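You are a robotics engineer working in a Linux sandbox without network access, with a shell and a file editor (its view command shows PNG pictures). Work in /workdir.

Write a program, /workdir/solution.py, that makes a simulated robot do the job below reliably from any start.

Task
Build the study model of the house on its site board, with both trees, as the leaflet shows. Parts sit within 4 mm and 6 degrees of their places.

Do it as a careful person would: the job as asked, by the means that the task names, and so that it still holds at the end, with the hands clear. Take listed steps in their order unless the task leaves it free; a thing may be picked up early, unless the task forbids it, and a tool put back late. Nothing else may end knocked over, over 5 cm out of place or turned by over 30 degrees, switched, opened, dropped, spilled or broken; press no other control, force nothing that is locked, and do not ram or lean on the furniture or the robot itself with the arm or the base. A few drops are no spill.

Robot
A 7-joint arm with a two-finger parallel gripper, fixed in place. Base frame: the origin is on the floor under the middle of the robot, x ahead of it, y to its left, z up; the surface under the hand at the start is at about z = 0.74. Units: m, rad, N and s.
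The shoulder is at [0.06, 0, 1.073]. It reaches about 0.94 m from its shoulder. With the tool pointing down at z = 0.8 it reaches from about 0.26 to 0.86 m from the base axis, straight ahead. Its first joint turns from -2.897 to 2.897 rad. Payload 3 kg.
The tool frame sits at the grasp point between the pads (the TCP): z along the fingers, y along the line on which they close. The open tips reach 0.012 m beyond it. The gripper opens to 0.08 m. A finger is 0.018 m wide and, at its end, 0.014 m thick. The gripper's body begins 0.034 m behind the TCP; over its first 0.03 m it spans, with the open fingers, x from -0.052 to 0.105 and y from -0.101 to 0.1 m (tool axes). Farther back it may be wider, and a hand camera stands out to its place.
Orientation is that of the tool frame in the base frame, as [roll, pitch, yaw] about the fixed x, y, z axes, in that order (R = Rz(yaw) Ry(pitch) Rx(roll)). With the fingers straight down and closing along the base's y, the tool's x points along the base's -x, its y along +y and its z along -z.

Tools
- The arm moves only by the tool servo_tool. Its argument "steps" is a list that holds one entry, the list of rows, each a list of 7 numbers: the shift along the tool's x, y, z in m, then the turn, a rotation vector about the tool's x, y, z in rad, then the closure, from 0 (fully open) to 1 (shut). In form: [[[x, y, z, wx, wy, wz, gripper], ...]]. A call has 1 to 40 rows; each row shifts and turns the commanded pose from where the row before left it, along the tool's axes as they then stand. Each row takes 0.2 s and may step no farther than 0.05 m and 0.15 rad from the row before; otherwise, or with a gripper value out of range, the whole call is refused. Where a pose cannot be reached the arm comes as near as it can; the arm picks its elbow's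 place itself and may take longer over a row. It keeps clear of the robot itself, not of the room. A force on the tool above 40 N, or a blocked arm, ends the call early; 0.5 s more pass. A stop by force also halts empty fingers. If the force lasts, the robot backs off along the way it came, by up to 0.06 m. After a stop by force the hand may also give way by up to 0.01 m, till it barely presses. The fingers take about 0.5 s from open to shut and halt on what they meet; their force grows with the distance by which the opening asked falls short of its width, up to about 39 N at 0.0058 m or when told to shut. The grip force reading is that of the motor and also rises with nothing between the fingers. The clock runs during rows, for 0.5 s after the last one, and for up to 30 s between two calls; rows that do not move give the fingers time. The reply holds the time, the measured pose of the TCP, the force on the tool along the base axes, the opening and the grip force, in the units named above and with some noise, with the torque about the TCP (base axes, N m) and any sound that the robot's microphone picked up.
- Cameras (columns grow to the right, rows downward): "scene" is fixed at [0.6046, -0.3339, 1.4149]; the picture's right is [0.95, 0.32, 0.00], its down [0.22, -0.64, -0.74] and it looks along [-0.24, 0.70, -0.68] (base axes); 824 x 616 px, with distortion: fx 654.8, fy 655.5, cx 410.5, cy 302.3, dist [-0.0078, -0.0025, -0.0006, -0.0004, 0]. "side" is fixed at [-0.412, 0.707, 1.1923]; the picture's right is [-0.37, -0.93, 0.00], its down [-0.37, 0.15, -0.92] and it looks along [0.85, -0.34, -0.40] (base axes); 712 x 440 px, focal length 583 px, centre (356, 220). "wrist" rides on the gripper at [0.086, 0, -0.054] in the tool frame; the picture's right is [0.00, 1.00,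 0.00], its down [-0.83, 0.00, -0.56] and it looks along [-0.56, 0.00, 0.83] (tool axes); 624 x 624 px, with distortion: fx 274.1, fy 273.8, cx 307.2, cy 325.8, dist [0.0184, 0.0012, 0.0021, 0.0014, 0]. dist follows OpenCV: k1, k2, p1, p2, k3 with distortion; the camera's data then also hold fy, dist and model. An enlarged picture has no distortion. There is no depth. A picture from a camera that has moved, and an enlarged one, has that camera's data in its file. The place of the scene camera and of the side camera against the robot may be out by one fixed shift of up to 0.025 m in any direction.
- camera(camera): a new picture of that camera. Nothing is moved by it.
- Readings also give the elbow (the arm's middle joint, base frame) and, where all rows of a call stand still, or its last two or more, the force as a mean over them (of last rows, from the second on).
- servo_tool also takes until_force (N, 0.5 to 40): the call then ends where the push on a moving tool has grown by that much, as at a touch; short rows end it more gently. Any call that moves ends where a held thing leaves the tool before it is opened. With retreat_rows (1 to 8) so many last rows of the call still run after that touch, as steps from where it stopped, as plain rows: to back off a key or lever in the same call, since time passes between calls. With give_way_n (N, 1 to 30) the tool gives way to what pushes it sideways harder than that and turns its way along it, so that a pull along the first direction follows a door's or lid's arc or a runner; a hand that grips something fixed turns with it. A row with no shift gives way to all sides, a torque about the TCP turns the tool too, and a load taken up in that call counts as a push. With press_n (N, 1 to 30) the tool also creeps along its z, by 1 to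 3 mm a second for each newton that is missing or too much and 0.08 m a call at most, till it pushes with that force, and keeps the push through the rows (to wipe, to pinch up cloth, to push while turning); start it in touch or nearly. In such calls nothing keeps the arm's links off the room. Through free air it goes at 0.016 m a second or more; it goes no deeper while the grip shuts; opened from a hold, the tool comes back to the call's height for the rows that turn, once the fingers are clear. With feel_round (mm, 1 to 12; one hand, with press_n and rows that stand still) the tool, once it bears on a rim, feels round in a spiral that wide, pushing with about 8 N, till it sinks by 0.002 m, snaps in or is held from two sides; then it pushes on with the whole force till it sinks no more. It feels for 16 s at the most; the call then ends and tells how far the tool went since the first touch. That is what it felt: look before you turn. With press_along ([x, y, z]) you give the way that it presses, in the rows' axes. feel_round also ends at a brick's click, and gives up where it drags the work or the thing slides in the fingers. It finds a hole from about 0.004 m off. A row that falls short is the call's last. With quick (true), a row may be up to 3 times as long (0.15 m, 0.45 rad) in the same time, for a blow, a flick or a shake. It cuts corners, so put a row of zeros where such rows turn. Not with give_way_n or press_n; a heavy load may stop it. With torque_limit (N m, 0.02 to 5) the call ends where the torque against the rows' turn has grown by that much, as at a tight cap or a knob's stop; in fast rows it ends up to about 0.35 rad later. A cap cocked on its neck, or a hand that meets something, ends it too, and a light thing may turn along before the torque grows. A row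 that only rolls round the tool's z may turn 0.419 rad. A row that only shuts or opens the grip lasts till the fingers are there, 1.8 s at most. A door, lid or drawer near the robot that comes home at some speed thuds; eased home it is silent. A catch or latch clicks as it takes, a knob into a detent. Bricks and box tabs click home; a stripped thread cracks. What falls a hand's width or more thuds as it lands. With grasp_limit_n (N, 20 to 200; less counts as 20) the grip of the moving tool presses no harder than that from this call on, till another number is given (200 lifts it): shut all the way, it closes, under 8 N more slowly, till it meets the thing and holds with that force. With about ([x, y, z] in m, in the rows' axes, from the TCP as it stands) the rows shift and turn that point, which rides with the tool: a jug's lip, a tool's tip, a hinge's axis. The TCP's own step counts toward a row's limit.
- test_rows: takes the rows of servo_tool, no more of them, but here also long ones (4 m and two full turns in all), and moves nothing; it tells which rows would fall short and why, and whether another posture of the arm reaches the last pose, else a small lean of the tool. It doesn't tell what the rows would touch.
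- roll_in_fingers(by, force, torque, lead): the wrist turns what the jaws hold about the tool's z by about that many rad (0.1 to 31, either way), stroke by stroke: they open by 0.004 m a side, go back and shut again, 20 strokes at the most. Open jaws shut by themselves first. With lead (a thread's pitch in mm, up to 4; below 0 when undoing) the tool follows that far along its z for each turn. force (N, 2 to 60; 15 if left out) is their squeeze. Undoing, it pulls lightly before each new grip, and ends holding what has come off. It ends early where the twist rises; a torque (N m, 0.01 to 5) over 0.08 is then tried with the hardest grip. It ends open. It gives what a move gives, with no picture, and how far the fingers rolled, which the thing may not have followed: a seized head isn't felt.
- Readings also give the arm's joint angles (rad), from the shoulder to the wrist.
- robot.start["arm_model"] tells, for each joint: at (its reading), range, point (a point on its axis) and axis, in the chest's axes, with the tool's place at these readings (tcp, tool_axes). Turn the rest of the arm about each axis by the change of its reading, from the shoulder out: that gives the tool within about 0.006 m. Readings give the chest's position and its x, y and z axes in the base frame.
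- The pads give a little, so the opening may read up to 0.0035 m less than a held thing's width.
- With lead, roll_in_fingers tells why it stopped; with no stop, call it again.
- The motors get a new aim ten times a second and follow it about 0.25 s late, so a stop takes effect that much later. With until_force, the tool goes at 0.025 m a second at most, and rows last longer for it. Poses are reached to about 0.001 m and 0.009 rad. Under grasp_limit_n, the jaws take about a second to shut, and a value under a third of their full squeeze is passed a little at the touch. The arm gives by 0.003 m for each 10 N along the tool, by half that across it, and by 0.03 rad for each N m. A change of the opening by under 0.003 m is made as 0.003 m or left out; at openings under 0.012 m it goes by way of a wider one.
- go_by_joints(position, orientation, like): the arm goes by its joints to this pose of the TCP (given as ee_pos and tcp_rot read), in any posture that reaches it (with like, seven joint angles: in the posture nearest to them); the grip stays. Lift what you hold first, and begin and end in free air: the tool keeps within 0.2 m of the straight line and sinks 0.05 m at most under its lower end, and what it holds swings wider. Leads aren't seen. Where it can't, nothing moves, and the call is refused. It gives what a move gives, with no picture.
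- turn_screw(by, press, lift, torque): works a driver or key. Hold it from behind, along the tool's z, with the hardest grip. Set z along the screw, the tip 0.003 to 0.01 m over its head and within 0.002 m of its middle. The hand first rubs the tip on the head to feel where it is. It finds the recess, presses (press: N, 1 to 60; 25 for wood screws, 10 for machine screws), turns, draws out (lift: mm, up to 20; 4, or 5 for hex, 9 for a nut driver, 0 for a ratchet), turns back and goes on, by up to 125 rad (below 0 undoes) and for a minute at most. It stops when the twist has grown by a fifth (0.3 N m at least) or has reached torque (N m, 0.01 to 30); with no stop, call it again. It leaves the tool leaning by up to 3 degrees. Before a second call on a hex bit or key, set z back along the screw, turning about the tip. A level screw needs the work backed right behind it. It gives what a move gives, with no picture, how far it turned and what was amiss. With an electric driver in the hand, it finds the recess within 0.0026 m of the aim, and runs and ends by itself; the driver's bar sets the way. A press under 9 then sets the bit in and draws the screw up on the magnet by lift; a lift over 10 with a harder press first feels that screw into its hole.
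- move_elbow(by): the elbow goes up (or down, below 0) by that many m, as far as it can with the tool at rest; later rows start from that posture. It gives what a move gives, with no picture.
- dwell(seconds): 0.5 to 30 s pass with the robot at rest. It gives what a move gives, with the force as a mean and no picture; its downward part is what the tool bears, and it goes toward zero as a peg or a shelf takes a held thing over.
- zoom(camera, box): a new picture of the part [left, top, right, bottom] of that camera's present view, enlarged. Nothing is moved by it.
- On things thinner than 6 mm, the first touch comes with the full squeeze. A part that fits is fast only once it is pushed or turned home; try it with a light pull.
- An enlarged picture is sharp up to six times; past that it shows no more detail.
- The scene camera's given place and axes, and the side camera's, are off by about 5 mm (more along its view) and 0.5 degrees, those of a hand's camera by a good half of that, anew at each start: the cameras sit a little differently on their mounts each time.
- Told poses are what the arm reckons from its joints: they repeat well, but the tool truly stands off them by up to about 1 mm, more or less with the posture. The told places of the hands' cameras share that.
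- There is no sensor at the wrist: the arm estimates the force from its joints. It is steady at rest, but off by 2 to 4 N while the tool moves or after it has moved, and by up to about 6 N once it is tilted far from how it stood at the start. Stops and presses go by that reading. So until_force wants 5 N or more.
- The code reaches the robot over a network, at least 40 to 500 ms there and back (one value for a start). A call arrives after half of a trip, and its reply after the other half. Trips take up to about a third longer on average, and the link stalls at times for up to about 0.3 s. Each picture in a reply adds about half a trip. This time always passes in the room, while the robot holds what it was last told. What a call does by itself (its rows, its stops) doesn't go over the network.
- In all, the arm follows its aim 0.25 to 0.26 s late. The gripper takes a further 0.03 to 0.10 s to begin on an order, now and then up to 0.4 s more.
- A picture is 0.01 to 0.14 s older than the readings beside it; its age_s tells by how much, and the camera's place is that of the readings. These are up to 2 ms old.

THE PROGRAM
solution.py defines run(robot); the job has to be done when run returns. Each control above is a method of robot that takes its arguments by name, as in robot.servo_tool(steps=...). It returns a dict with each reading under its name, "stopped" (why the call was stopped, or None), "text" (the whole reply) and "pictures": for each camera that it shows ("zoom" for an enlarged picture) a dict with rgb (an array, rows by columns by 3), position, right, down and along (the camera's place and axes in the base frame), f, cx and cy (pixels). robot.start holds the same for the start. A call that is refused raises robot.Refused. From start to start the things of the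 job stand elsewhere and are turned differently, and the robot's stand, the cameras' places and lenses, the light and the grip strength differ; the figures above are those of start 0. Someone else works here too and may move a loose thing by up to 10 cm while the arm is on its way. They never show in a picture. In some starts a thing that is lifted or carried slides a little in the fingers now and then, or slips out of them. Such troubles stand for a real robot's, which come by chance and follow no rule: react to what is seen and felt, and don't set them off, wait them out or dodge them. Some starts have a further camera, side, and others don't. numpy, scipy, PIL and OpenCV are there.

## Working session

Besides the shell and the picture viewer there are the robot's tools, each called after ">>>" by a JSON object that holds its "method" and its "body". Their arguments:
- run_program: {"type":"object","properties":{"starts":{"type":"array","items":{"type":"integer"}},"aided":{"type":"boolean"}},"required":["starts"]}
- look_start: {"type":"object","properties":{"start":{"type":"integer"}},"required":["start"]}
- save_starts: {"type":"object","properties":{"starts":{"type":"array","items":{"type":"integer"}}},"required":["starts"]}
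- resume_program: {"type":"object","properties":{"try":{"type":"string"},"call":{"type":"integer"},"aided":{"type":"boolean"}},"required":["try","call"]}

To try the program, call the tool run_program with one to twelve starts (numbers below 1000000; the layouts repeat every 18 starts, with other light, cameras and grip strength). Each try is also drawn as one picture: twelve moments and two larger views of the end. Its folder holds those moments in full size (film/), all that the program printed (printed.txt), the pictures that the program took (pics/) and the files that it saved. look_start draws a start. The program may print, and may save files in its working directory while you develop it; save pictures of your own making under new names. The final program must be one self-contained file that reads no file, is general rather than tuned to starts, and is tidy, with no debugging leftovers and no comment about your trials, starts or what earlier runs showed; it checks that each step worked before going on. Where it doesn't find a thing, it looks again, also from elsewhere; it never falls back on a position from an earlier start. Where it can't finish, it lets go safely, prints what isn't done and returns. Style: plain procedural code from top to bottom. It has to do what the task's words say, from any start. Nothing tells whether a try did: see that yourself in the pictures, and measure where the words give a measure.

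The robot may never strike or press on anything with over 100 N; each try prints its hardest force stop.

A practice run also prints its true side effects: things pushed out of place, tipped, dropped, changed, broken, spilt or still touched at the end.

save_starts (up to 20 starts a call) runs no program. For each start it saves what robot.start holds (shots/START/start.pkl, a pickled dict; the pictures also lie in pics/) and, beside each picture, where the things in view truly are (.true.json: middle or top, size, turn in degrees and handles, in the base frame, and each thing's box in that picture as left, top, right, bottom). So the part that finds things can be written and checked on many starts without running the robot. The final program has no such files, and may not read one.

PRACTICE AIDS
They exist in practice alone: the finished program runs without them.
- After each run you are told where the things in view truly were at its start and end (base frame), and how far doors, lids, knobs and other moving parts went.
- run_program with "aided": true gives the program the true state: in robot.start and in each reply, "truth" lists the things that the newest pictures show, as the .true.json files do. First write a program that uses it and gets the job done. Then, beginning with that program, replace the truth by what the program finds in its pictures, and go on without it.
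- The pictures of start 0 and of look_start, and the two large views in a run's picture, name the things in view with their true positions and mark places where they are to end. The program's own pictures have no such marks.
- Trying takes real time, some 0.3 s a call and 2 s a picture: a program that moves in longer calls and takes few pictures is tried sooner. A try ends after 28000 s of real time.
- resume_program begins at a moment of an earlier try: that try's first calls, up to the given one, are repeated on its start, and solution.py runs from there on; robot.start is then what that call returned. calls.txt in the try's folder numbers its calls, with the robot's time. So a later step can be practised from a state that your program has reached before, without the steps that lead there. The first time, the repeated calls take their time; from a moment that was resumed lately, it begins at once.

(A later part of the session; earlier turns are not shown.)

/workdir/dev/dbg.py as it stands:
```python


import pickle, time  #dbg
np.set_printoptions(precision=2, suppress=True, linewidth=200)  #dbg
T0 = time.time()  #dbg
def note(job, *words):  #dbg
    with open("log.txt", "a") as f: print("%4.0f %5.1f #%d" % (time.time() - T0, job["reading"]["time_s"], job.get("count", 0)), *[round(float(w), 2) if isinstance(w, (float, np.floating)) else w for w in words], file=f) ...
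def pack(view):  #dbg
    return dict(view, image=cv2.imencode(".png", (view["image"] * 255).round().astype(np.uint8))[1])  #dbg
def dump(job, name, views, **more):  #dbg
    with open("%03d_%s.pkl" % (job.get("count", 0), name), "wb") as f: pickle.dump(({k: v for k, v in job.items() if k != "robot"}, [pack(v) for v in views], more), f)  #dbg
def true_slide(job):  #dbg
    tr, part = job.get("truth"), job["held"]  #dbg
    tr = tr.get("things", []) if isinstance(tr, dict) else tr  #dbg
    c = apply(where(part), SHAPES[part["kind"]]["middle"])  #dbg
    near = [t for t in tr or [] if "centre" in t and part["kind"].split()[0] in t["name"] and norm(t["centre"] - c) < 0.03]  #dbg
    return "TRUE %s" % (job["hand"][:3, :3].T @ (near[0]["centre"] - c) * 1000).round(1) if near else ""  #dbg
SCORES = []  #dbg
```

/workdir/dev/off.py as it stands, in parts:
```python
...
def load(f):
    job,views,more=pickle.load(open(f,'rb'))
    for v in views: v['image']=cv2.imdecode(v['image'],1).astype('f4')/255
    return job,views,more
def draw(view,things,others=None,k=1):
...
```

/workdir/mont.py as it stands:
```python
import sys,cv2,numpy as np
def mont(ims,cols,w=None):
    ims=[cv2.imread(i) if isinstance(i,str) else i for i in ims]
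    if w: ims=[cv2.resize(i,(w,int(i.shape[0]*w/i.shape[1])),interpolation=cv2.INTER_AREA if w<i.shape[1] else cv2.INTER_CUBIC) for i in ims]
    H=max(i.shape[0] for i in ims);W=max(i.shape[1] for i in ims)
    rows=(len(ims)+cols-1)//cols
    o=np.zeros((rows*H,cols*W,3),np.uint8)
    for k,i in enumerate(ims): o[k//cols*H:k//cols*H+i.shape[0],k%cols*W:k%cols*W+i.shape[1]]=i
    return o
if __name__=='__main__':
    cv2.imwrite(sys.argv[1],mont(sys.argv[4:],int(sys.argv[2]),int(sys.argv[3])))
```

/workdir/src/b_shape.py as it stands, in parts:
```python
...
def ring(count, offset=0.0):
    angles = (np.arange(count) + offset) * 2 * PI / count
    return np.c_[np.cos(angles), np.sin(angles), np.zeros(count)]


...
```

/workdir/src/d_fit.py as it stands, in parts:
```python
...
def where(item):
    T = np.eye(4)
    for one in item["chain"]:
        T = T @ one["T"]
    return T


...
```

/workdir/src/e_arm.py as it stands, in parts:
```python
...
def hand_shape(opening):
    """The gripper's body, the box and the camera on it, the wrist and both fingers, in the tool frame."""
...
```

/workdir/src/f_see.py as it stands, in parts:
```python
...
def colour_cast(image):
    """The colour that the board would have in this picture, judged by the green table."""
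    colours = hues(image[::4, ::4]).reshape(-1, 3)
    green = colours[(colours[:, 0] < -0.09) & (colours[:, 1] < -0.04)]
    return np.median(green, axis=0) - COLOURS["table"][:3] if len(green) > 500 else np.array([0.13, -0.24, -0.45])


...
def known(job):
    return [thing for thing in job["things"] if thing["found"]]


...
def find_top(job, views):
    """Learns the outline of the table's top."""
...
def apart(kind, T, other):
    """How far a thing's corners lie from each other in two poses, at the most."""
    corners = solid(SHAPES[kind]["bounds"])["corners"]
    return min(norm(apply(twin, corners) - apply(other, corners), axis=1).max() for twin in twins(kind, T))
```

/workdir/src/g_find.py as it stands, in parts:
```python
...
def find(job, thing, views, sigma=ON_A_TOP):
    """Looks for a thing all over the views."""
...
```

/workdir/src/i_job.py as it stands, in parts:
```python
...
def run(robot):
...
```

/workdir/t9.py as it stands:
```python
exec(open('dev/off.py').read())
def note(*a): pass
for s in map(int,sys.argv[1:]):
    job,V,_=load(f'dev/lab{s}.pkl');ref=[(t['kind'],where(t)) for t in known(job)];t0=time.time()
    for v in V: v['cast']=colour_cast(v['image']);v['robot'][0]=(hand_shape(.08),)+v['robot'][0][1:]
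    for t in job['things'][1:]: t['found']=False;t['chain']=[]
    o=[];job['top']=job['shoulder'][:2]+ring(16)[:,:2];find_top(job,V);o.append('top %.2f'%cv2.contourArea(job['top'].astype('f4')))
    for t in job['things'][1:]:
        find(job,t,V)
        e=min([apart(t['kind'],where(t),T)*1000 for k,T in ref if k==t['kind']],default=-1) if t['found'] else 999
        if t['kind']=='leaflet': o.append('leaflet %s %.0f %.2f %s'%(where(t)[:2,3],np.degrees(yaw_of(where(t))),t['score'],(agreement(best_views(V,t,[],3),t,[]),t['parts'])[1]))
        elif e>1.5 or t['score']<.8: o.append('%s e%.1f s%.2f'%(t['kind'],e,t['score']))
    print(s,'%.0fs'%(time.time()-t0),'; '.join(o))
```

View /tmp/o.png

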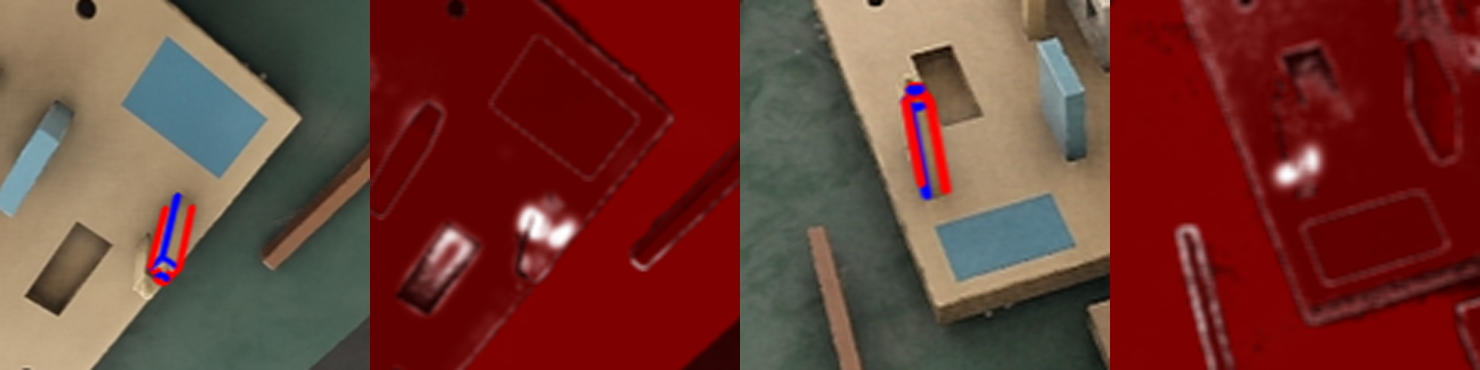

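```bash
cd /workdir && sed -i 's/    return job,views,more/    job.setdefault("refuted",[]);return job,views,more/' dev/off.py && (python3 t9.py 0 10 5 > /tmp/a.txt & python3 t9.py 4 13 17 > /tmp/b.txt; wait; cat /tmp/a.txt /tmp/b.txt | cut -c1-330) 2>&1 | tail -12
```

```text
Traceback (most recent call last):
  File "/workdir/t9.py", line 11, in <module>
    if t['kind']=='leaflet': o.append('leaflet %s %.0f %.2f %s'%(where(t)[:2,3],np.degrees(yaw_of(where(t))),t['score'],(agreement(best_views(V,t,[],3),t,[]),t['parts'])[1]))
                                                                                                                                                              ~^^^^^^^^^
KeyError: 'parts'
Traceback (most recent call last):
  File "/workdir/t9.py", line 11, in <module>
    if t['kind']=='leaflet': o.append('leaflet %s %.0f %.2f %s'%(where(t)[:2,3],np.degrees(yaw_of(where(t))),t['score'],(agreement(best_views(V,t,[],3),t,[]),t['parts'])[1]))
                                                                                                                                                              ~^^^^^^^^^
KeyError: 'parts'
```

```bash
cd /workdir && cat > t9.py <<'EOF'
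exec(open('dev/off.py').read())
def note(*a): pass
def main():
  for s in map(int,sys.argv[1:]):
    job,V,_=load(f'dev/lab{s}.pkl');ref=[(t['kind'],where(t)) for t in known(job)];t0=time.time()
    for v in V: v['cast']=colour_cast(v['image']);v['robot'][0]=(hand_shape(.08),)+v['robot'][0][1:]
    for t in job['things'][1:]: t['found']=False;t['chain']=[]
    o=[];job['top']=job['shoulder'][:2]+ring(16)[:,:2];find_top(job,V);o.append('top %.2f'%cv2.contourArea(job['top'].astype('f4')))
    for t in 2*job['things'][1:]:
        if not t['found']: find(job,t,V)
    for t in job['things'][1:]:
        e=min([apart(t['kind'],where(t),T)*1000 for k,T in ref if k==t['kind']],default=-1) if t['found'] else 999
        if e>1.5 or t['score']<.8: o.append('%s e%.1f s%.2f'%(t['kind'],e,t['score']))
    print(s,'%.0fs'%(time.time()-t0),'; '.join(o))
if os.environ.get('PROF'):
    import cProfile,pstats;cProfile.run('main()','/tmp/p');pstats.Stats('/tmp/p').sort_stats('cumtime').print_stats(22)
else: main()
EOF
(PROF=1 python3 t9.py 0 10 > /tmp/a.txt & python3 t9.py 4 13 17 5 > /tmp/b.txt; wait; cat /tmp/a.txt /tmp/b.txt | tr -s ' ' | grep . | cut -c1-230) 2>&1
```

```text
0 49s top 0.80; leaflet e-1.0 s0.72; column rack e0.2 s0.79; red wall e0.2 s0.77; notched wall e7.7 s0.67; tree e2.6 s0.95
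10 28s top 0.82; leaflet e-1.0 s0.73; wall rack e0.6 s0.62; column rack e0.2 s0.73
Sun Jan 3 04:20:19 2027 /tmp/p
 14907044 function calls (14907042 primitive calls) in 78.069 seconds
 Ordered by: cumulative time
 List reduced from 306 to 22 due to restriction <22>
 ncalls tottime percall cumtime percall filename:lineno(function)
 1 0.000 0.000 78.069 78.069 {built-in method builtins.exec}
 1 0.001 0.001 78.069 78.069 <string>:1(<module>)
 1 0.002 0.002 78.068 78.068 /workdir/t9.py:3(main)
 41 0.031 0.001 75.327 1.837 /workdir/src/g_find.py:91(find)
 32 0.354 0.011 46.117 1.441 /workdir/src/f_see.py:216(search)
 66 0.004 0.000 28.982 0.439 /workdir/src/g_find.py:57(best_fit)
 252 0.009 0.000 28.969 0.115 /workdir/src/g_find.py:34(try_guess)
 512 6.795 0.013 24.229 0.047 /workdir/src/f_see.py:193(level_map)
 510 0.008 0.000 24.103 0.047 /workdir/src/f_see.py:228(layer)
 252 0.007 0.000 23.171 0.092 /workdir/src/g_find.py:26(try_pose)
 4096 17.021 0.004 17.021 0.004 {warpPerspective}
 252 0.243 0.001 16.655 0.066 /workdir/src/d_fit.py:166(fit)
 7715 1.136 0.000 15.013 0.002 /workdir/src/d_fit.py:79(outline)
 8315 3.223 0.000 12.877 0.002 /workdir/src/d_fit.py:42(hidden)
 320 6.364 0.020 11.101 0.035 /workdir/src/f_see.py:143(backdrop)
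 13291 0.962 0.000 8.093 0.001 {built-in method builtins.sum}
 8633 6.351 0.001 7.568 0.001 /workdir/src/f_see.py:70(likeness)
 637651 7.192 0.000 7.192 0.000 {method 'reduce' of 'numpy.ufunc' objects}
 494 0.026 0.000 7.176 0.015 /workdir/src/g_find.py:20(best_views)
 320 0.500 0.002 7.096 0.022 /workdir/src/f_see.py:179(evidence)
 3729 1.190 0.000 6.354 0.002 /workdir/src/d_fit.py:112(find_edges)
 13775 1.741 0.000 4.563 0.000 /workdir/src/d_fit.py:134(edge_equations)
4 41s top 0.76; leaflet e-1.0 s0.64; column rack e0.1 s0.80; blue wall e0.2 s0.80; tree e1.6 s0.98
13 24s top 0.83; leaflet e-1.0 s0.74; wall rack e0.2 s0.78; beam e0.1 s0.79
17 20s top 0.81; wall rack e0.1 s0.77
5 20s top 0.81; leaflet e-1.0 s0.72; wall rack e0.1 s0.79
```

```bash
cd /workdir && ls && wc -l src/*.py && cat src/i_job.py
```

```text
build.py
dev
lg
mont.py
pics
runs
shots
solution.py
src
src_bak1
src_bak2
src_bak3
start0
t1.py
t10.py
t11.py
t12.py
t13.py
t14.py
t15.py
t16.py
t17.py
t18.py
t2.py
t3.py
t4.py
t5.py
t6.py
t7.py
t8.py
t9.py
v1.py
v2.py
   77 src/a_math.py
  125 src/b_shape.py
   85 src/c_kit.py
  182 src/d_fit.py
  213 src/e_arm.py
  297 src/f_see.py
  209 src/g_find.py
  161 src/h_hold.py
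  423 src/i_job.py
 1772 total


# ---------------------------------------------------------------- keeping track of the things

def placed(job):
    return [thing for thing in job["things"] if thing["step"] is not None]


def planned_pose(job, number):
    """Where the leaflet puts the part of a step."""
    _, x, y, z, yaw, _ = STEPS[number]
    return where(job["board"]) @ shift(x * MM, y * MM, z * MM) @ turn(z=np.radians(yaw))


def nearest_twin(kind, T, other):
    return max(twins(kind, T), key=lambda twin: np.sum(twin[:3, :3] * other[:3, :3]))


def seat_pose(job, number):
    """Where the part of a step fits best, as the parts that take it truly stand."""
    T = planned_pose(job, number)
    points, planned, true = apply(T, SHAPES[STEPS[number][0]]["points"]), [], []
    for support in placed(job):
        if support["step"] in STEPS[number][5]:
            nominal = nearest_twin(support["kind"], planned_pose(job, support["step"]), where(support))
            local = apply(inv(nominal), points)
            local = local[inside(SHAPES[support["kind"]], local, 1.5 * MM)]
            planned += list(apply(nominal, local) @ [1, 1j, 0])
            true += list(apply(where(support), local) @ [1, 1j, 0])
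    if not planned:
        return T
    before, after = np.mean(planned), np.mean(true)
    angle = np.angle(np.vdot(planned - before, true - after))
    return shift(after.real, after.imag) @ turn(z=angle) @ shift(-before.real, -before.imag) @ T


def review(job, views, things):
    """Checks that the things still are where they were, and looks for those that are gone."""
    for thing in things:
        score, seen = agreement(best_views(views, thing, known(job), 1), thing, known(job))
        if seen > 0.2 and score < 0.45:
            double, thing["found"] = new_thing(thing["kind"]), False
            set_pose(double, where(thing))
            thing["found"] = follow(job, double, views) and apart(thing["kind"], where(double), where(thing)) < 5 * MM
            if not thing["found"]:
                note(job, "REVIEW", thing["kind"], score, seen)  #dbg
                dump(job, "review", views)  #dbg
                thing["step"] = None
                follow(job, thing, views) or find(job, thing, views)


def loose(job):
    return [thing for thing in known(job) if thing["step"] is None and thing is not job["held"]]


def sits_in_place(job, part, number):
    """Looks closely whether a part sits where a step wants it. If so, it rides on the board from now on."""
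    board, reach = job["board"], SHAPES[part["kind"]]["bounds"][1, :2].max()
    seat = seat_pose(job, number)
    set_pose(part, seat, (0.3 * MM, 0.3 * MM, 0, 0, 0, 0.3 * MM / reach), board["chain"], seat)
    points = np.vstack([around(part, 0.01), seat[:3, 3] + 0.07 * ring(8)])
    views = look(job, "wrist", points) + fixed_views(job, points, ["scene"])
    set_pose(board, where(board))
    others = [thing for thing in known(job) if thing is not job["held"]] + [part]
    dump(job, "confirm", views, number=number)  #dbg
    fit(views, [part, board] + placed(job), [part["link"], board["link"]] + view_links(views), others, (2, 1.0))
    score = agreement(views, part, others)[0]
    rival = new_thing(part["kind"])
    others = [thing for thing in others if thing is not part]
    set_pose(rival, where(part), ANYHOW)
    fit(views, [rival], [rival["link"]], others, (7, 4, 2.5, 1.5))
    askew = apart(part["kind"], where(rival), seat) > 3 * MM and agreement(views, rival, others)[0] > score + 0.04
    note(job, "confirm", number, score, "rival", agreement(views, rival, others)[0], apart(part["kind"], where(rival), seat) * 1000, to_six(inv(planned_pose(job, number)) @ where(part))[[0, 1, 5]] * 1000)  #dbg
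    return score > 0.55 and not askew and apart(part["kind"], where(part), seat) < 2.5 * MM


def look_round(job, bearing, distance, radius):
    """Views a patch of the table from all sides. Returns the views and the patch's middle."""
    middle = from_polar(job, bearing, distance, job["table"] + 0.03, 0.0)[:3, 3]
    views = []
    for roll in (1.4, 0.0, -1.6, -3.1):
        views += look_down_from(job, bearing + 0.05 * np.sin(roll) / distance, distance - 0.05 * np.cos(roll), roll,
                                points=middle + radius * ring(8))
    return views + fixed_views(job, middle + radius * ring(8)), middle


def look_for(job, thing):
    """Looks for a thing however it may lie: first round its last place, then all along the table."""
    kind, bearing = thing["kind"], to_polar(job, where(job["board"]))[0]
    patches = [(bearing + offset, 0.55, 0.3) for offset in (0.0, -0.6, 0.6)]
    guesses = [where(thing)] if thing["chain"] else []
    for T in guesses:
        patches = [(*to_polar(job, T)[:2], radius) for radius in (0.05 + 1.4 * SHAPES[kind]["radius"], 0.25)] + patches
    guesses += [seat_pose(job, number) for number in open_steps(job)[:1] if PARTS[number] == kind]
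    for patch in patches:
        views, middle = look_round(job, *patch)
        dump(job, "lost", views, kind=kind, middle=middle, radius=patch[2], guesses=guesses)  #dbg
        if not (best_fit(job, thing, views, guesses + search_freely(job, kind, views, middle, patch[2]), ANYHOW)
                or find(job, thing, views)):
            continue
        review(job, views, [other for other in known(job) if other is not thing])
        return
    raise RuntimeError(f"a {kind} was not found")


# ---------------------------------------------------------------- taking and carrying

def fit_grip(job, views, slides):
    """Fits the held part as it last sat in the fingers and as if it had slid in the given ways.

    It is left as it last sat. Returns how well that fits, how well the best slide fits, and the part's pose after it.
    """
    part, pads = job["held"], job["hand_link"]["T"] @ shift(z=5.5 * MM)
    cameras = view_links(view for view in views if view["name"] != "wrist")
    trials = [(slide, LOOSELY_HELD, (6, 4, 2, 1.2)) for slide in slides]
    results = []
    for slide, sigma, reaches in trials + [(np.eye(4), sigma, (2.5, 1.2)) for sigma in (LOOSELY_HELD, FIRMLY_HELD)]:
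        for one in cameras:
            one.update(link(np.eye(4), (2 * MM, 2 * MM, 0, 0, 0, 0)))
        set_pose(part, pads @ slide @ shift(z=-5.5 * MM) @ part["in hand"], sigma, [job["hand_link"]], pads)
        fit(views, [part], [part["link"]] + cameras, known(job), reaches)
        results.append((agreement(views, part, known(job))[0], where(part)))
    note(job, "grip", np.array([r[0] for r in results[::-1]]), to_six(inv(job["hand_link"]["T"]) @ where(part) @ part["nominal"]) * 1000, "best", to_six(inv(job["hand_link"]["T"]) @ max(results[:-1], key=lambda result: result[0])[1] @ part["nominal"])[::2] * 1000, true_slide(job))  #dbg
    return results[-1][0], *max(results[:-1], key=lambda result: result[0])


def check_grip(job, views):
    """Tells whether the held part sits in the fingers as it did."""
    part = job["held"]
    firm, slid, T = fit_grip(job, views, [shift(z=2 * MM)])
    if firm < 0.45 or (slid > firm + part["doubt"] and apart(part["kind"], T, where(part)) > 1 * MM):
        note(job, "SLID?", firm, slid)  #dbg
        dump(job, "slid", views)  #dbg
        part.update(steady=False, doubt=part["doubt"] + 0.05)
    return part["steady"]


def inspect_grip(job):
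    """Shows the held part to the cameras before the bare table, and learns anew how it sits in the fingers."""
    part = job["held"]
    rise(job)
    here = to_polar(job, raised(job, shift(z=job["table"] - job["aim"][2, 3]) @ job["aim"]))
    middle = to_polar(job, where(job["board"]))[0]
    tools = np.array([from_polar(job, middle + bearing, distance, here[2], roll, *here[4:]) for bearing, distance, roll in
                      itertools.product(np.linspace(-0.7, 0.7, 8), (0.4, 0.52, 0.64), spaced(*job["rolls"], 0.6))])
    costs = awkwardness(job, tools, np.full(len(tools), part["width"]))
    for k in np.flatnonzero(np.isfinite(costs)):
        inland = cv2.pointPolygonTest(np.float32(job["top"]), tools[k, :2, 3].tolist(), True)
        costs[k] += (blindness(job, tools[k], True) + ramp(inland, 0.15, 0.05)
                     + 0.5 * norm(tools[k, :2, 3] - job["hand"][:2, 3]))
    require(any(travel(job, tools[k]) for k in np.argsort(costs)[:5]), "the part can't be shown to the cameras")
    views = look(job, "wrist", around(part, 0.025)) + fixed_views(job, around(part, 0.025))
    dump(job, "inspect", views)  #dbg
    slides = [shift(z=drop) @ turn(y=swing) for drop in (0, 5 * MM) for swing in (0, 0.15, -0.15, 0.35, -0.35, 0.6, -0.6)]
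    _, score, T = fit_grip(job, views, slides)
    require(score > 0.5, f"the {part['kind']} is not seen in the fingers")
    part.update({"in hand": inv(job["hand_link"]["T"]) @ T, "steady": True})
    set_pose(part, T, FIRMLY_HELD, [job["hand_link"]], job["hand"])


def pick_up(job, part, hold):
    """Takes the part by the hold and lifts it."""
    kind, before, width = part["kind"], where(part), hold["width"]
    set_fingers(job, width + PLAY)
    ready = before @ hold["grip"] @ shift(z=-0.035)
    require(travel(job, raised(job, ready)), f"the {kind} is out of reach")
    review(job, look(job, "wrist") + fixed_views(job, names=["scene"]), loose(job))
    require(part["found"] and apart(kind, where(part), before) < 5 * MM, f"the {kind} has been moved")
    require(np.isfinite(crowding(obstacles(job, [part]), np.zeros((0, 3)), before @ hold["grip"], width)),
            f"something has been put next to the {kind}")
    move(job, [ready], 0.02)
    views = look(job, "wrist", around(part, 0.01))
    dump(job, "ready", views)  #dbg
    if not follow(job, part, views):
        job["refuted"].append((kind, before))
    require(part["found"] and apart(kind, where(part), before) < 5 * MM, f"the {kind} is not where it was seen")
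    rest = nearest_twin(kind, where(part), before)
    tool = rest @ hold["grip"]
    move(job, [tool @ shift(z=-0.025), tool], until_force=10)
    set_fingers(job, width, width - 3 * MM, 0.0)
    note(job, "closed", job["reading"]["opening"] * 1000, job["reading"]["gripper_force"], job["reading"]["contact_force"], to_six(inv(tool) @ job["hand"]) * 1000)  #dbg
    require(abs(job["reading"]["opening"] - width + 1 * MM) < 3.5 * MM, f"the fingers missed the {kind}")
    centred = from_six(to_six(inv(job["hand"]) @ tool) * [1, 0, 1, 0, 1, 0])
    part.update({"in hand": centred @ inv(hold["grip"]), "width": width, "steady": kind not in ("tree", "column"), "doubt": 0.06})
    part["nominal"] = inv(part["in hand"])  #dbg
    job["held"] = part
    set_pose(part, job["hand"] @ part["in hand"], FIRMLY_HELD, [job["hand_link"]], job["hand"])
    move(job, [shift(z=0.014) @ job["aim"]], 0.005)
    move(job, [raised(job, tool)], 0.025)


def carry_over(job, targets):
    """Carries the held part over one of the target poses, and makes sure how it is held. Returns that pose."""
    part = job["held"]
    for _ in range(5):
        if not part["steady"]:
            inspect_grip(job)
        hold = choose_hold(job, part, targets)
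        require(hold and travel(job, raised(job, hold["target"] @ hold["grip"])), "the part can't be carried as it is held")
        if check_grip(job, look(job, "wrist", around(part, 0.012))):
            return hold["target"]
    raise RuntimeError(f"the {part['kind']} keeps sliding in the fingers")


# ---------------------------------------------------------------- putting down

def held_pose(job):
    """The held part's pose as the arm reckons it."""
    return job["hand"] @ inv(job["hand_link"]["T"]) @ where(job["held"])


def tool_for(job, T):
    """The tool pose that puts the held part at a pose."""
    return T @ inv(held_pose(job)) @ job["hand"]


def gauge(job, number):
    """Measures the held part against its seat. Returns the seat as the arm reckons it, or None after a slide."""
    part, board = job["held"], job["board"]
    seat = seat_pose(job, number)
    corners = solid(SHAPES[part["kind"]]["bounds"])["corners"]
    points = np.vstack([around(part, 0.01), apply(seat, corners), seat[:3, 3] + 0.07 * ring(8)])
    views = look(job, "wrist", points)
    if not check_grip(job, views):
        return None
    views += fixed_views(job, np.vstack([points, points * [1, 1, 0] + job["table"] * UP]))
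    set_pose(board, where(board))
    dump(job, "gauge", views, number=number)  #dbg
    fit(views, [part, board] + placed(job), [part["link"], board["link"]] + view_links(views), known(job), (2.5, 1.5, 1))
    seat = nearest_twin(part["kind"], seat_pose(job, number), where(part))
    note(job, "gauge", to_six(inv(seat) @ where(part)) * 1000, "board", to_six(inv(board["link"]["prior"]) @ board["link"]["T"])[[0, 1, 5]] * 1000, np.array([agreement([v], t, known(job))[0] for t in (part, board) for v in views]))  #dbg
    board["found"] = agreement(views, board, known(job))[0] > 0.5
    require(board["found"], "the site board has been moved")
    return job["hand"] @ inv(job["hand_link"]["T"]) @ seat


def misses(job, seat):
    """How far the held part's foot is from standing over the seat: along the arm's two level axes, and by its turn."""
    T = held_pose(job)
    reach = SHAPES[job["held"]["kind"]]["bounds"][1, :2].max()
    return np.r_[job["axes"] @ (T[:3, 3] - seat[:3, 3]), rotvec(T @ inv(seat))[2] * reach]


def settle(job, seat):
    """Lines the held part up over the seat.

    The arm does not follow changes under a millimetre, so each axis that is out goes away and comes back anew.
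    """
    reach = SHAPES[job["held"]["kind"]]["bounds"][1, :2].max()
    for count in range(25):
        miss = misses(job, seat)
        out = np.abs(miss) > (0.12 + 0.004 * count) * MM
        if not out.any():
            break
        away = np.random.uniform(0.7, 1.3, 3) * np.sign(miss) * [3 * MM, 3 * MM, 0.025]
        foot = shift(*held_pose(job)[:3, 3])
        away, back = (shift(*step[:2] @ job["axes"]) @ foot @ turn(z=step[2]) @ inv(foot) @ job["aim"]
                      for step in (-away * out, -0.4 * miss / [1, 1, reach] * out))
        move(job, [away, away, back, back], free_air=False)
    note(job, "settle", count, misses(job, seat) * 1000)  #dbg


def line_up(job, number, offset):
    """Brings the held part just over its seat, measuring and correcting. Returns the seat, or None after a slide."""
    kind = job["held"]["kind"]
    seat = nearest_twin(kind, seat_pose(job, number), held_pose(job))
    for _ in range(3):
        move(job, [tool_for(job, shift(z=HOVER) @ seat)], 0.015)
        seat = gauge(job, number)
        if seat is None:
            return None
        if apart(kind, held_pose(job), shift(z=HOVER) @ seat) < 2 * MM:
            break
    settle(job, shift(*offset) @ seat)
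    return seat


def lower(job, seat):
    """Lowers the held part in short steps until it bears on something. Tells whether that is at the seat's height."""
    start, top = job["aim"], job["hand"][:3, 3]
    depth = held_pose(job)[2, 3] - seat[2, 3]
    trace = []  #dbg
    for drop in np.linspace(min(depth, 4 * MM), depth + 2 * MM, 2 + int(abs(depth) / (2.8 * MM))):
        move(job, [shift(z=-drop) @ start], 1.3 * MM, free_air=False)
        went = top - job["hand"][:3, 3]
        trace.append("%.1f:%.1f,%.1f,%.1f F%.0f" % (drop * 1000, *went * 1000, job["reading"]["contact_force"][2]))  #dbg
        if drop - went[2] > 1.6 * MM or (drop < 5 * MM and norm(went[:2]) > 0.75 * MM):
            break
    note(job, "lower" if went[2] > depth - 1.5 * MM else "BLOCKED", depth * 1000, "left", (depth - went[2]) * 1000, *trace)  #dbg
    return went[2] > depth - 1.5 * MM


def release(job):
    """Opens the fingers where the held part rests, and draws the hand back."""
    move(job, [shift(z=job["hand"][2, 3] - job["aim"][2, 3] - 0.5 * MM) @ job["aim"]], free_air=False)
    width = job["held"]["width"]
    let_go(job)
    set_fingers(job, width + PLAY)
    move(job, [job["aim"] @ shift(z=-0.035)], 0.01)


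def put_in(job, number):
    """Fits the held part into its seat and lets it go."""
    part = job["held"]
    carry_over(job, twins(part["kind"], seat_pose(job, number)))
    offsets = [np.zeros(3)] * 2 + list(0.5 * MM * ring(4) @ where(job["board"])[:3, :3].T)
    for _ in range(10):
        require(offsets, f"the {part['kind']} does not go in")
        if not part["steady"]:
            carry_over(job, twins(part["kind"], seat_pose(job, number)))
        seat = line_up(job, number, offsets[0])
        if seat is not None:
            above = job["aim"]
            if lower(job, seat) and sits_in_place(job, new_thing(part["kind"]), number):
                release(job)
                part["found"] = sits_in_place(job, part, number)
                require(part["found"], f"the {part['kind']} does not sit in its place")
                part["step"] = number
                return
            move(job, [shift(z=2 * MM) @ above], 0.005)
            part["steady"] = len(offsets) < 6
            offsets.pop(0)
    raise RuntimeError(f"the {part['kind']} keeps sliding in the fingers")


def set_aside(job, targets):
    """Puts the held part down on the table in one of the poses."""
    part = job["held"]
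    spot = carry_over(job, targets)
    move(job, [tool_for(job, shift(z=0.03) @ spot)], 0.02)
    move(job, [tool_for(job, shift(z=4 * MM) @ spot)], until_force=10)
    require(lower(job, spot) or lower(job, spot), f"the {part['kind']} does not come down on the table")
    release(job)
    set_pose(part, spot)
    require(follow(job, part, look(job, "wrist", around(part, 0.01))), f"the {part['kind']} did not stay put")


# ---------------------------------------------------------------- the job

def make_room(job, part):
    """Where no hold takes a part to its seat: sets it down elsewhere or another way, or moves a neighbour off."""
    kind, T = part["kind"], where(part)
    others = [thing for thing in loose(job) if thing is not part and thing["kind"] in PARTS]
    gaps = [gap(apply(where(thing), SHAPES[thing["kind"]]["points"]), solid(SHAPES[kind]["bounds"]), T, 0.12)
            for thing in others]
    choices = [(part, rests_of(kind)[0])]
    choices += [(part, rest) for rest in rests_of(kind)[1:] if abs(rest[2, :3] @ T[2, :3]) < 0.7 > T[2, 2]]
    choices += [(others[k], rests_of(others[k]["kind"])[0]) for k in np.argsort(gaps) if gaps[k] < 0.11]
    for thing, rest in choices:
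        spots = free_spots(job, thing, [rest])
        hold = choose_hold(job, thing, spots)
        if hold:
            note(job, "ASIDE", thing["kind"])  #dbg
            pick_up(job, thing, hold)
            set_aside(job, spots)
            return
    raise RuntimeError(f"the hand finds no hold on the {kind}")


def free_hand(job):
    """Ends whatever was broken off, so that the hand is empty and clear."""
    if not job["held"] and job["closure"] == 1:
        set_fingers(job, job["reading"]["opening"] + PLAY)
    rise(job)
    if job["held"]:
        set_aside(job, free_spots(job, job["held"], rests_of(job["held"]["kind"])[:1]))
        rise(job)


def work_on(job, number):
    """Takes the next action toward a step of the leaflet."""
    kind = STEPS[number][0]
    free_hand(job)
    if wound_up(job):
        stand_back(job)
    spare = [thing for thing in job["things"] if thing["kind"] == kind and thing["step"] is None]
    for thing in [job["board"]] + spare:
        if not thing["found"]:
            look_for(job, thing)
    for part in spare:
        if apart(kind, where(part), seat_pose(job, number)) < 2.5 * MM:
            set_pose(part, seat_pose(job, number), base=job["board"]["chain"])
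            part["step"] = number
            return
    for part in spare:
        hold = choose_hold(job, part, twins(kind, seat_pose(job, number)))
        if hold and hold["cost"] < POOR_HOLD:
            pick_up(job, part, hold)
            put_in(job, number)
            return
    make_room(job, spare[0])


def open_steps(job):
    return sorted(set(range(len(STEPS))) - {thing["step"] for thing in placed(job)})


def attempt(job, action, *arguments):
    """Runs an action, and notes why if it is broken off. Tells whether it ran to its end."""
    try:
        action(job, *arguments)
    except (RuntimeError, job["robot"].Refused) as trouble:
        job["trouble"] = trouble
        note(job, "SETBACK", trouble)  #dbg
        return False
    return True


def run(robot):
    job = new_job(robot)
    if attempt(job, survey) or attempt(job, survey):
        actions = [0] * len(STEPS)
        while open_steps(job) and max(actions) < 8:
            number = open_steps(job)[0]
            actions[number] += 1
            note(job, "=== step", number, STEPS[number][0], actions[number])  #dbg
            attempt(job, work_on, number)
            if time.time() - T0 > 4500: break  #dbg
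        attempt(job, free_hand)
        attempt(job, stand_back)
        print("actions", actions, "time", round(time.time() - T0), "pics", job["count"])  #dbg
    if open_steps(job):
        print(f"Gave up: {job['trouble']}. Not done: {', '.join(PARTS[number] for number in open_steps(job))}.")
```

```bash
cd /workdir && cat dev/run_drop.py && cat dev/dbg.py && cat build.py && cat lg
```

```text
DROPPED = set()
_move = move
RNG = np.random.default_rng(int(time.time()))
def move(job, poses, stride=0.048, free_air=True, **options):
    part = job["held"]
    if part and free_air and id(part) not in DROPPED and stride > 0.011 and not options:
        rows = rows_through(job, poses, stride)
        if RNG.random() < 0.3 or stride == 0.015:
            DROPPED.add(id(part))
            rows = rows[:RNG.integers(1, min(len(rows), 38) + 1)]
            job["closure"] = max(0, 1 - (part["width"] + 0.003) / WIDEST)
            rows.append([0.0] * 6 + [job["closure"]])
            reply = job["robot"].servo_tool(steps=[rows])
            note(job, "FORCED DROP", part["kind"], np.array(reply["ee_pos"]) * 1000)
            take_reading(job, dict(reply, opening=0.0, stopped="dropped"))
    _move(job, poses, stride, free_air, **options)
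_look_for = look_for
def look_for(job, thing):
    try:
        _look_for(job, thing)
    finally:
        c = apply(where(thing), SHAPES[thing["kind"]]["middle"])
        note(job, "LOCATED", thing["kind"], thing["found"], c * 1000, "tilt", np.degrees(np.arccos(np.clip(where(thing)[2, 2], -1, 1))), "TRUE", [(t["centre"], t["tilt"]) for t in job.get("truth") or [] if thing["kind"].split()[0] in t["name"] and norm(t["centre"] - c) < 0.08])
SKIP = set()
_open = open_steps
def open_steps(job):
    out = []
    for n in _open(job):
        if set(STEPS[n][5]) & SKIP: SKIP.add(n)
        if n not in SKIP: out.append(n)
    return out
def run(robot):
    job = new_job(robot)
    survey(job)
    actions = [0] * len(STEPS)
    while open_steps(job) and time.time() - T0 < LIMIT:
        number = open_steps(job)[0]
        actions[number] += 1
        note(job, "=== step", number, STEPS[number][0], actions[number])
        ok = attempt(job, work_on, number)
        if not ok and (actions[number] >= 6 or "not found" in str(job["trouble"]) or "no hold" in str(job["trouble"])):
            SKIP.add(number); dump(job, "skip", [], number=number)
            print("skip", number, job["trouble"])
            for t in list(job["things"]):
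                if t["kind"] == PARTS[number] and t["step"] is None and not t["found"]: job["things"] = [x for x in job["things"] if x is not t]
    attempt(job, free_hand); attempt(job, stand_back)
    print("actions", actions, "time", round(time.time() - T0), "pics", job["count"])
LIMIT = 2400


import pickle, time  #dbg
np.set_printoptions(precision=2, suppress=True, linewidth=200)  #dbg
T0 = time.time()  #dbg
def note(job, *words):  #dbg
    with open("log.txt", "a") as f: print("%4.0f %5.1f #%d" % (time.time() - T0, job["reading"]["time_s"], job.get("count", 0)), *[round(float(w), 2) if isinstance(w, (float, np.floating)) else w for w in words], file=f)  #dbg
def pack(view):  #dbg
    return dict(view, image=cv2.imencode(".png", (view["image"] * 255).round().astype(np.uint8))[1])  #dbg
def dump(job, name, views, **more):  #dbg
    with open("%03d_%s.pkl" % (job.get("count", 0), name), "wb") as f: pickle.dump(({k: v for k, v in job.items() if k != "robot"}, [pack(v) for v in views], more), f)  #dbg
def true_slide(job):  #dbg
    tr, part = job.get("truth"), job["held"]  #dbg
    tr = tr.get("things", []) if isinstance(tr, dict) else tr  #dbg
    c = apply(where(part), SHAPES[part["kind"]]["middle"])  #dbg
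    near = [t for t in tr or [] if "centre" in t and part["kind"].split()[0] in t["name"] and norm(t["centre"] - c) < 0.03]  #dbg
    return "TRUE %s" % (job["hand"][:3, :3].T @ (near[0]["centre"] - c) * 1000).round(1) if near else ""  #dbg
SCORES = []  #dbg
import sys,glob
final='final' in sys.argv
files=sorted(glob.glob('/workdir/src/*.py'))
if not final: files.insert(1,'/workdir/dev/dbg.py')
files+=[a for a in sys.argv[1:] if a.endswith('.py')]
s=''.join(open(f).read() for f in files)
if final: s=''.join(l for l in s.splitlines(True) if not l.rstrip().endswith('#dbg'))
open('/workdir/solution.py','w').write(s);compile(s,'solution.py','exec');print(len(s.splitlines()),'lines')
#!/bin/bash
sed -E 's/(grip|fit [a-z ]+ (\[[^]]*\])?) \[([0-9. ]{14})[^]]+\]/\1 [\3..]/; s/([0-9]\.[0-9])[0-9]([] ])/&/g' runs/$1/log.txt | tr -s ' ' | sed -E 's/\[ /[/g; s/^ ?[0-9]+ [0-9.]+ #/#/'
```

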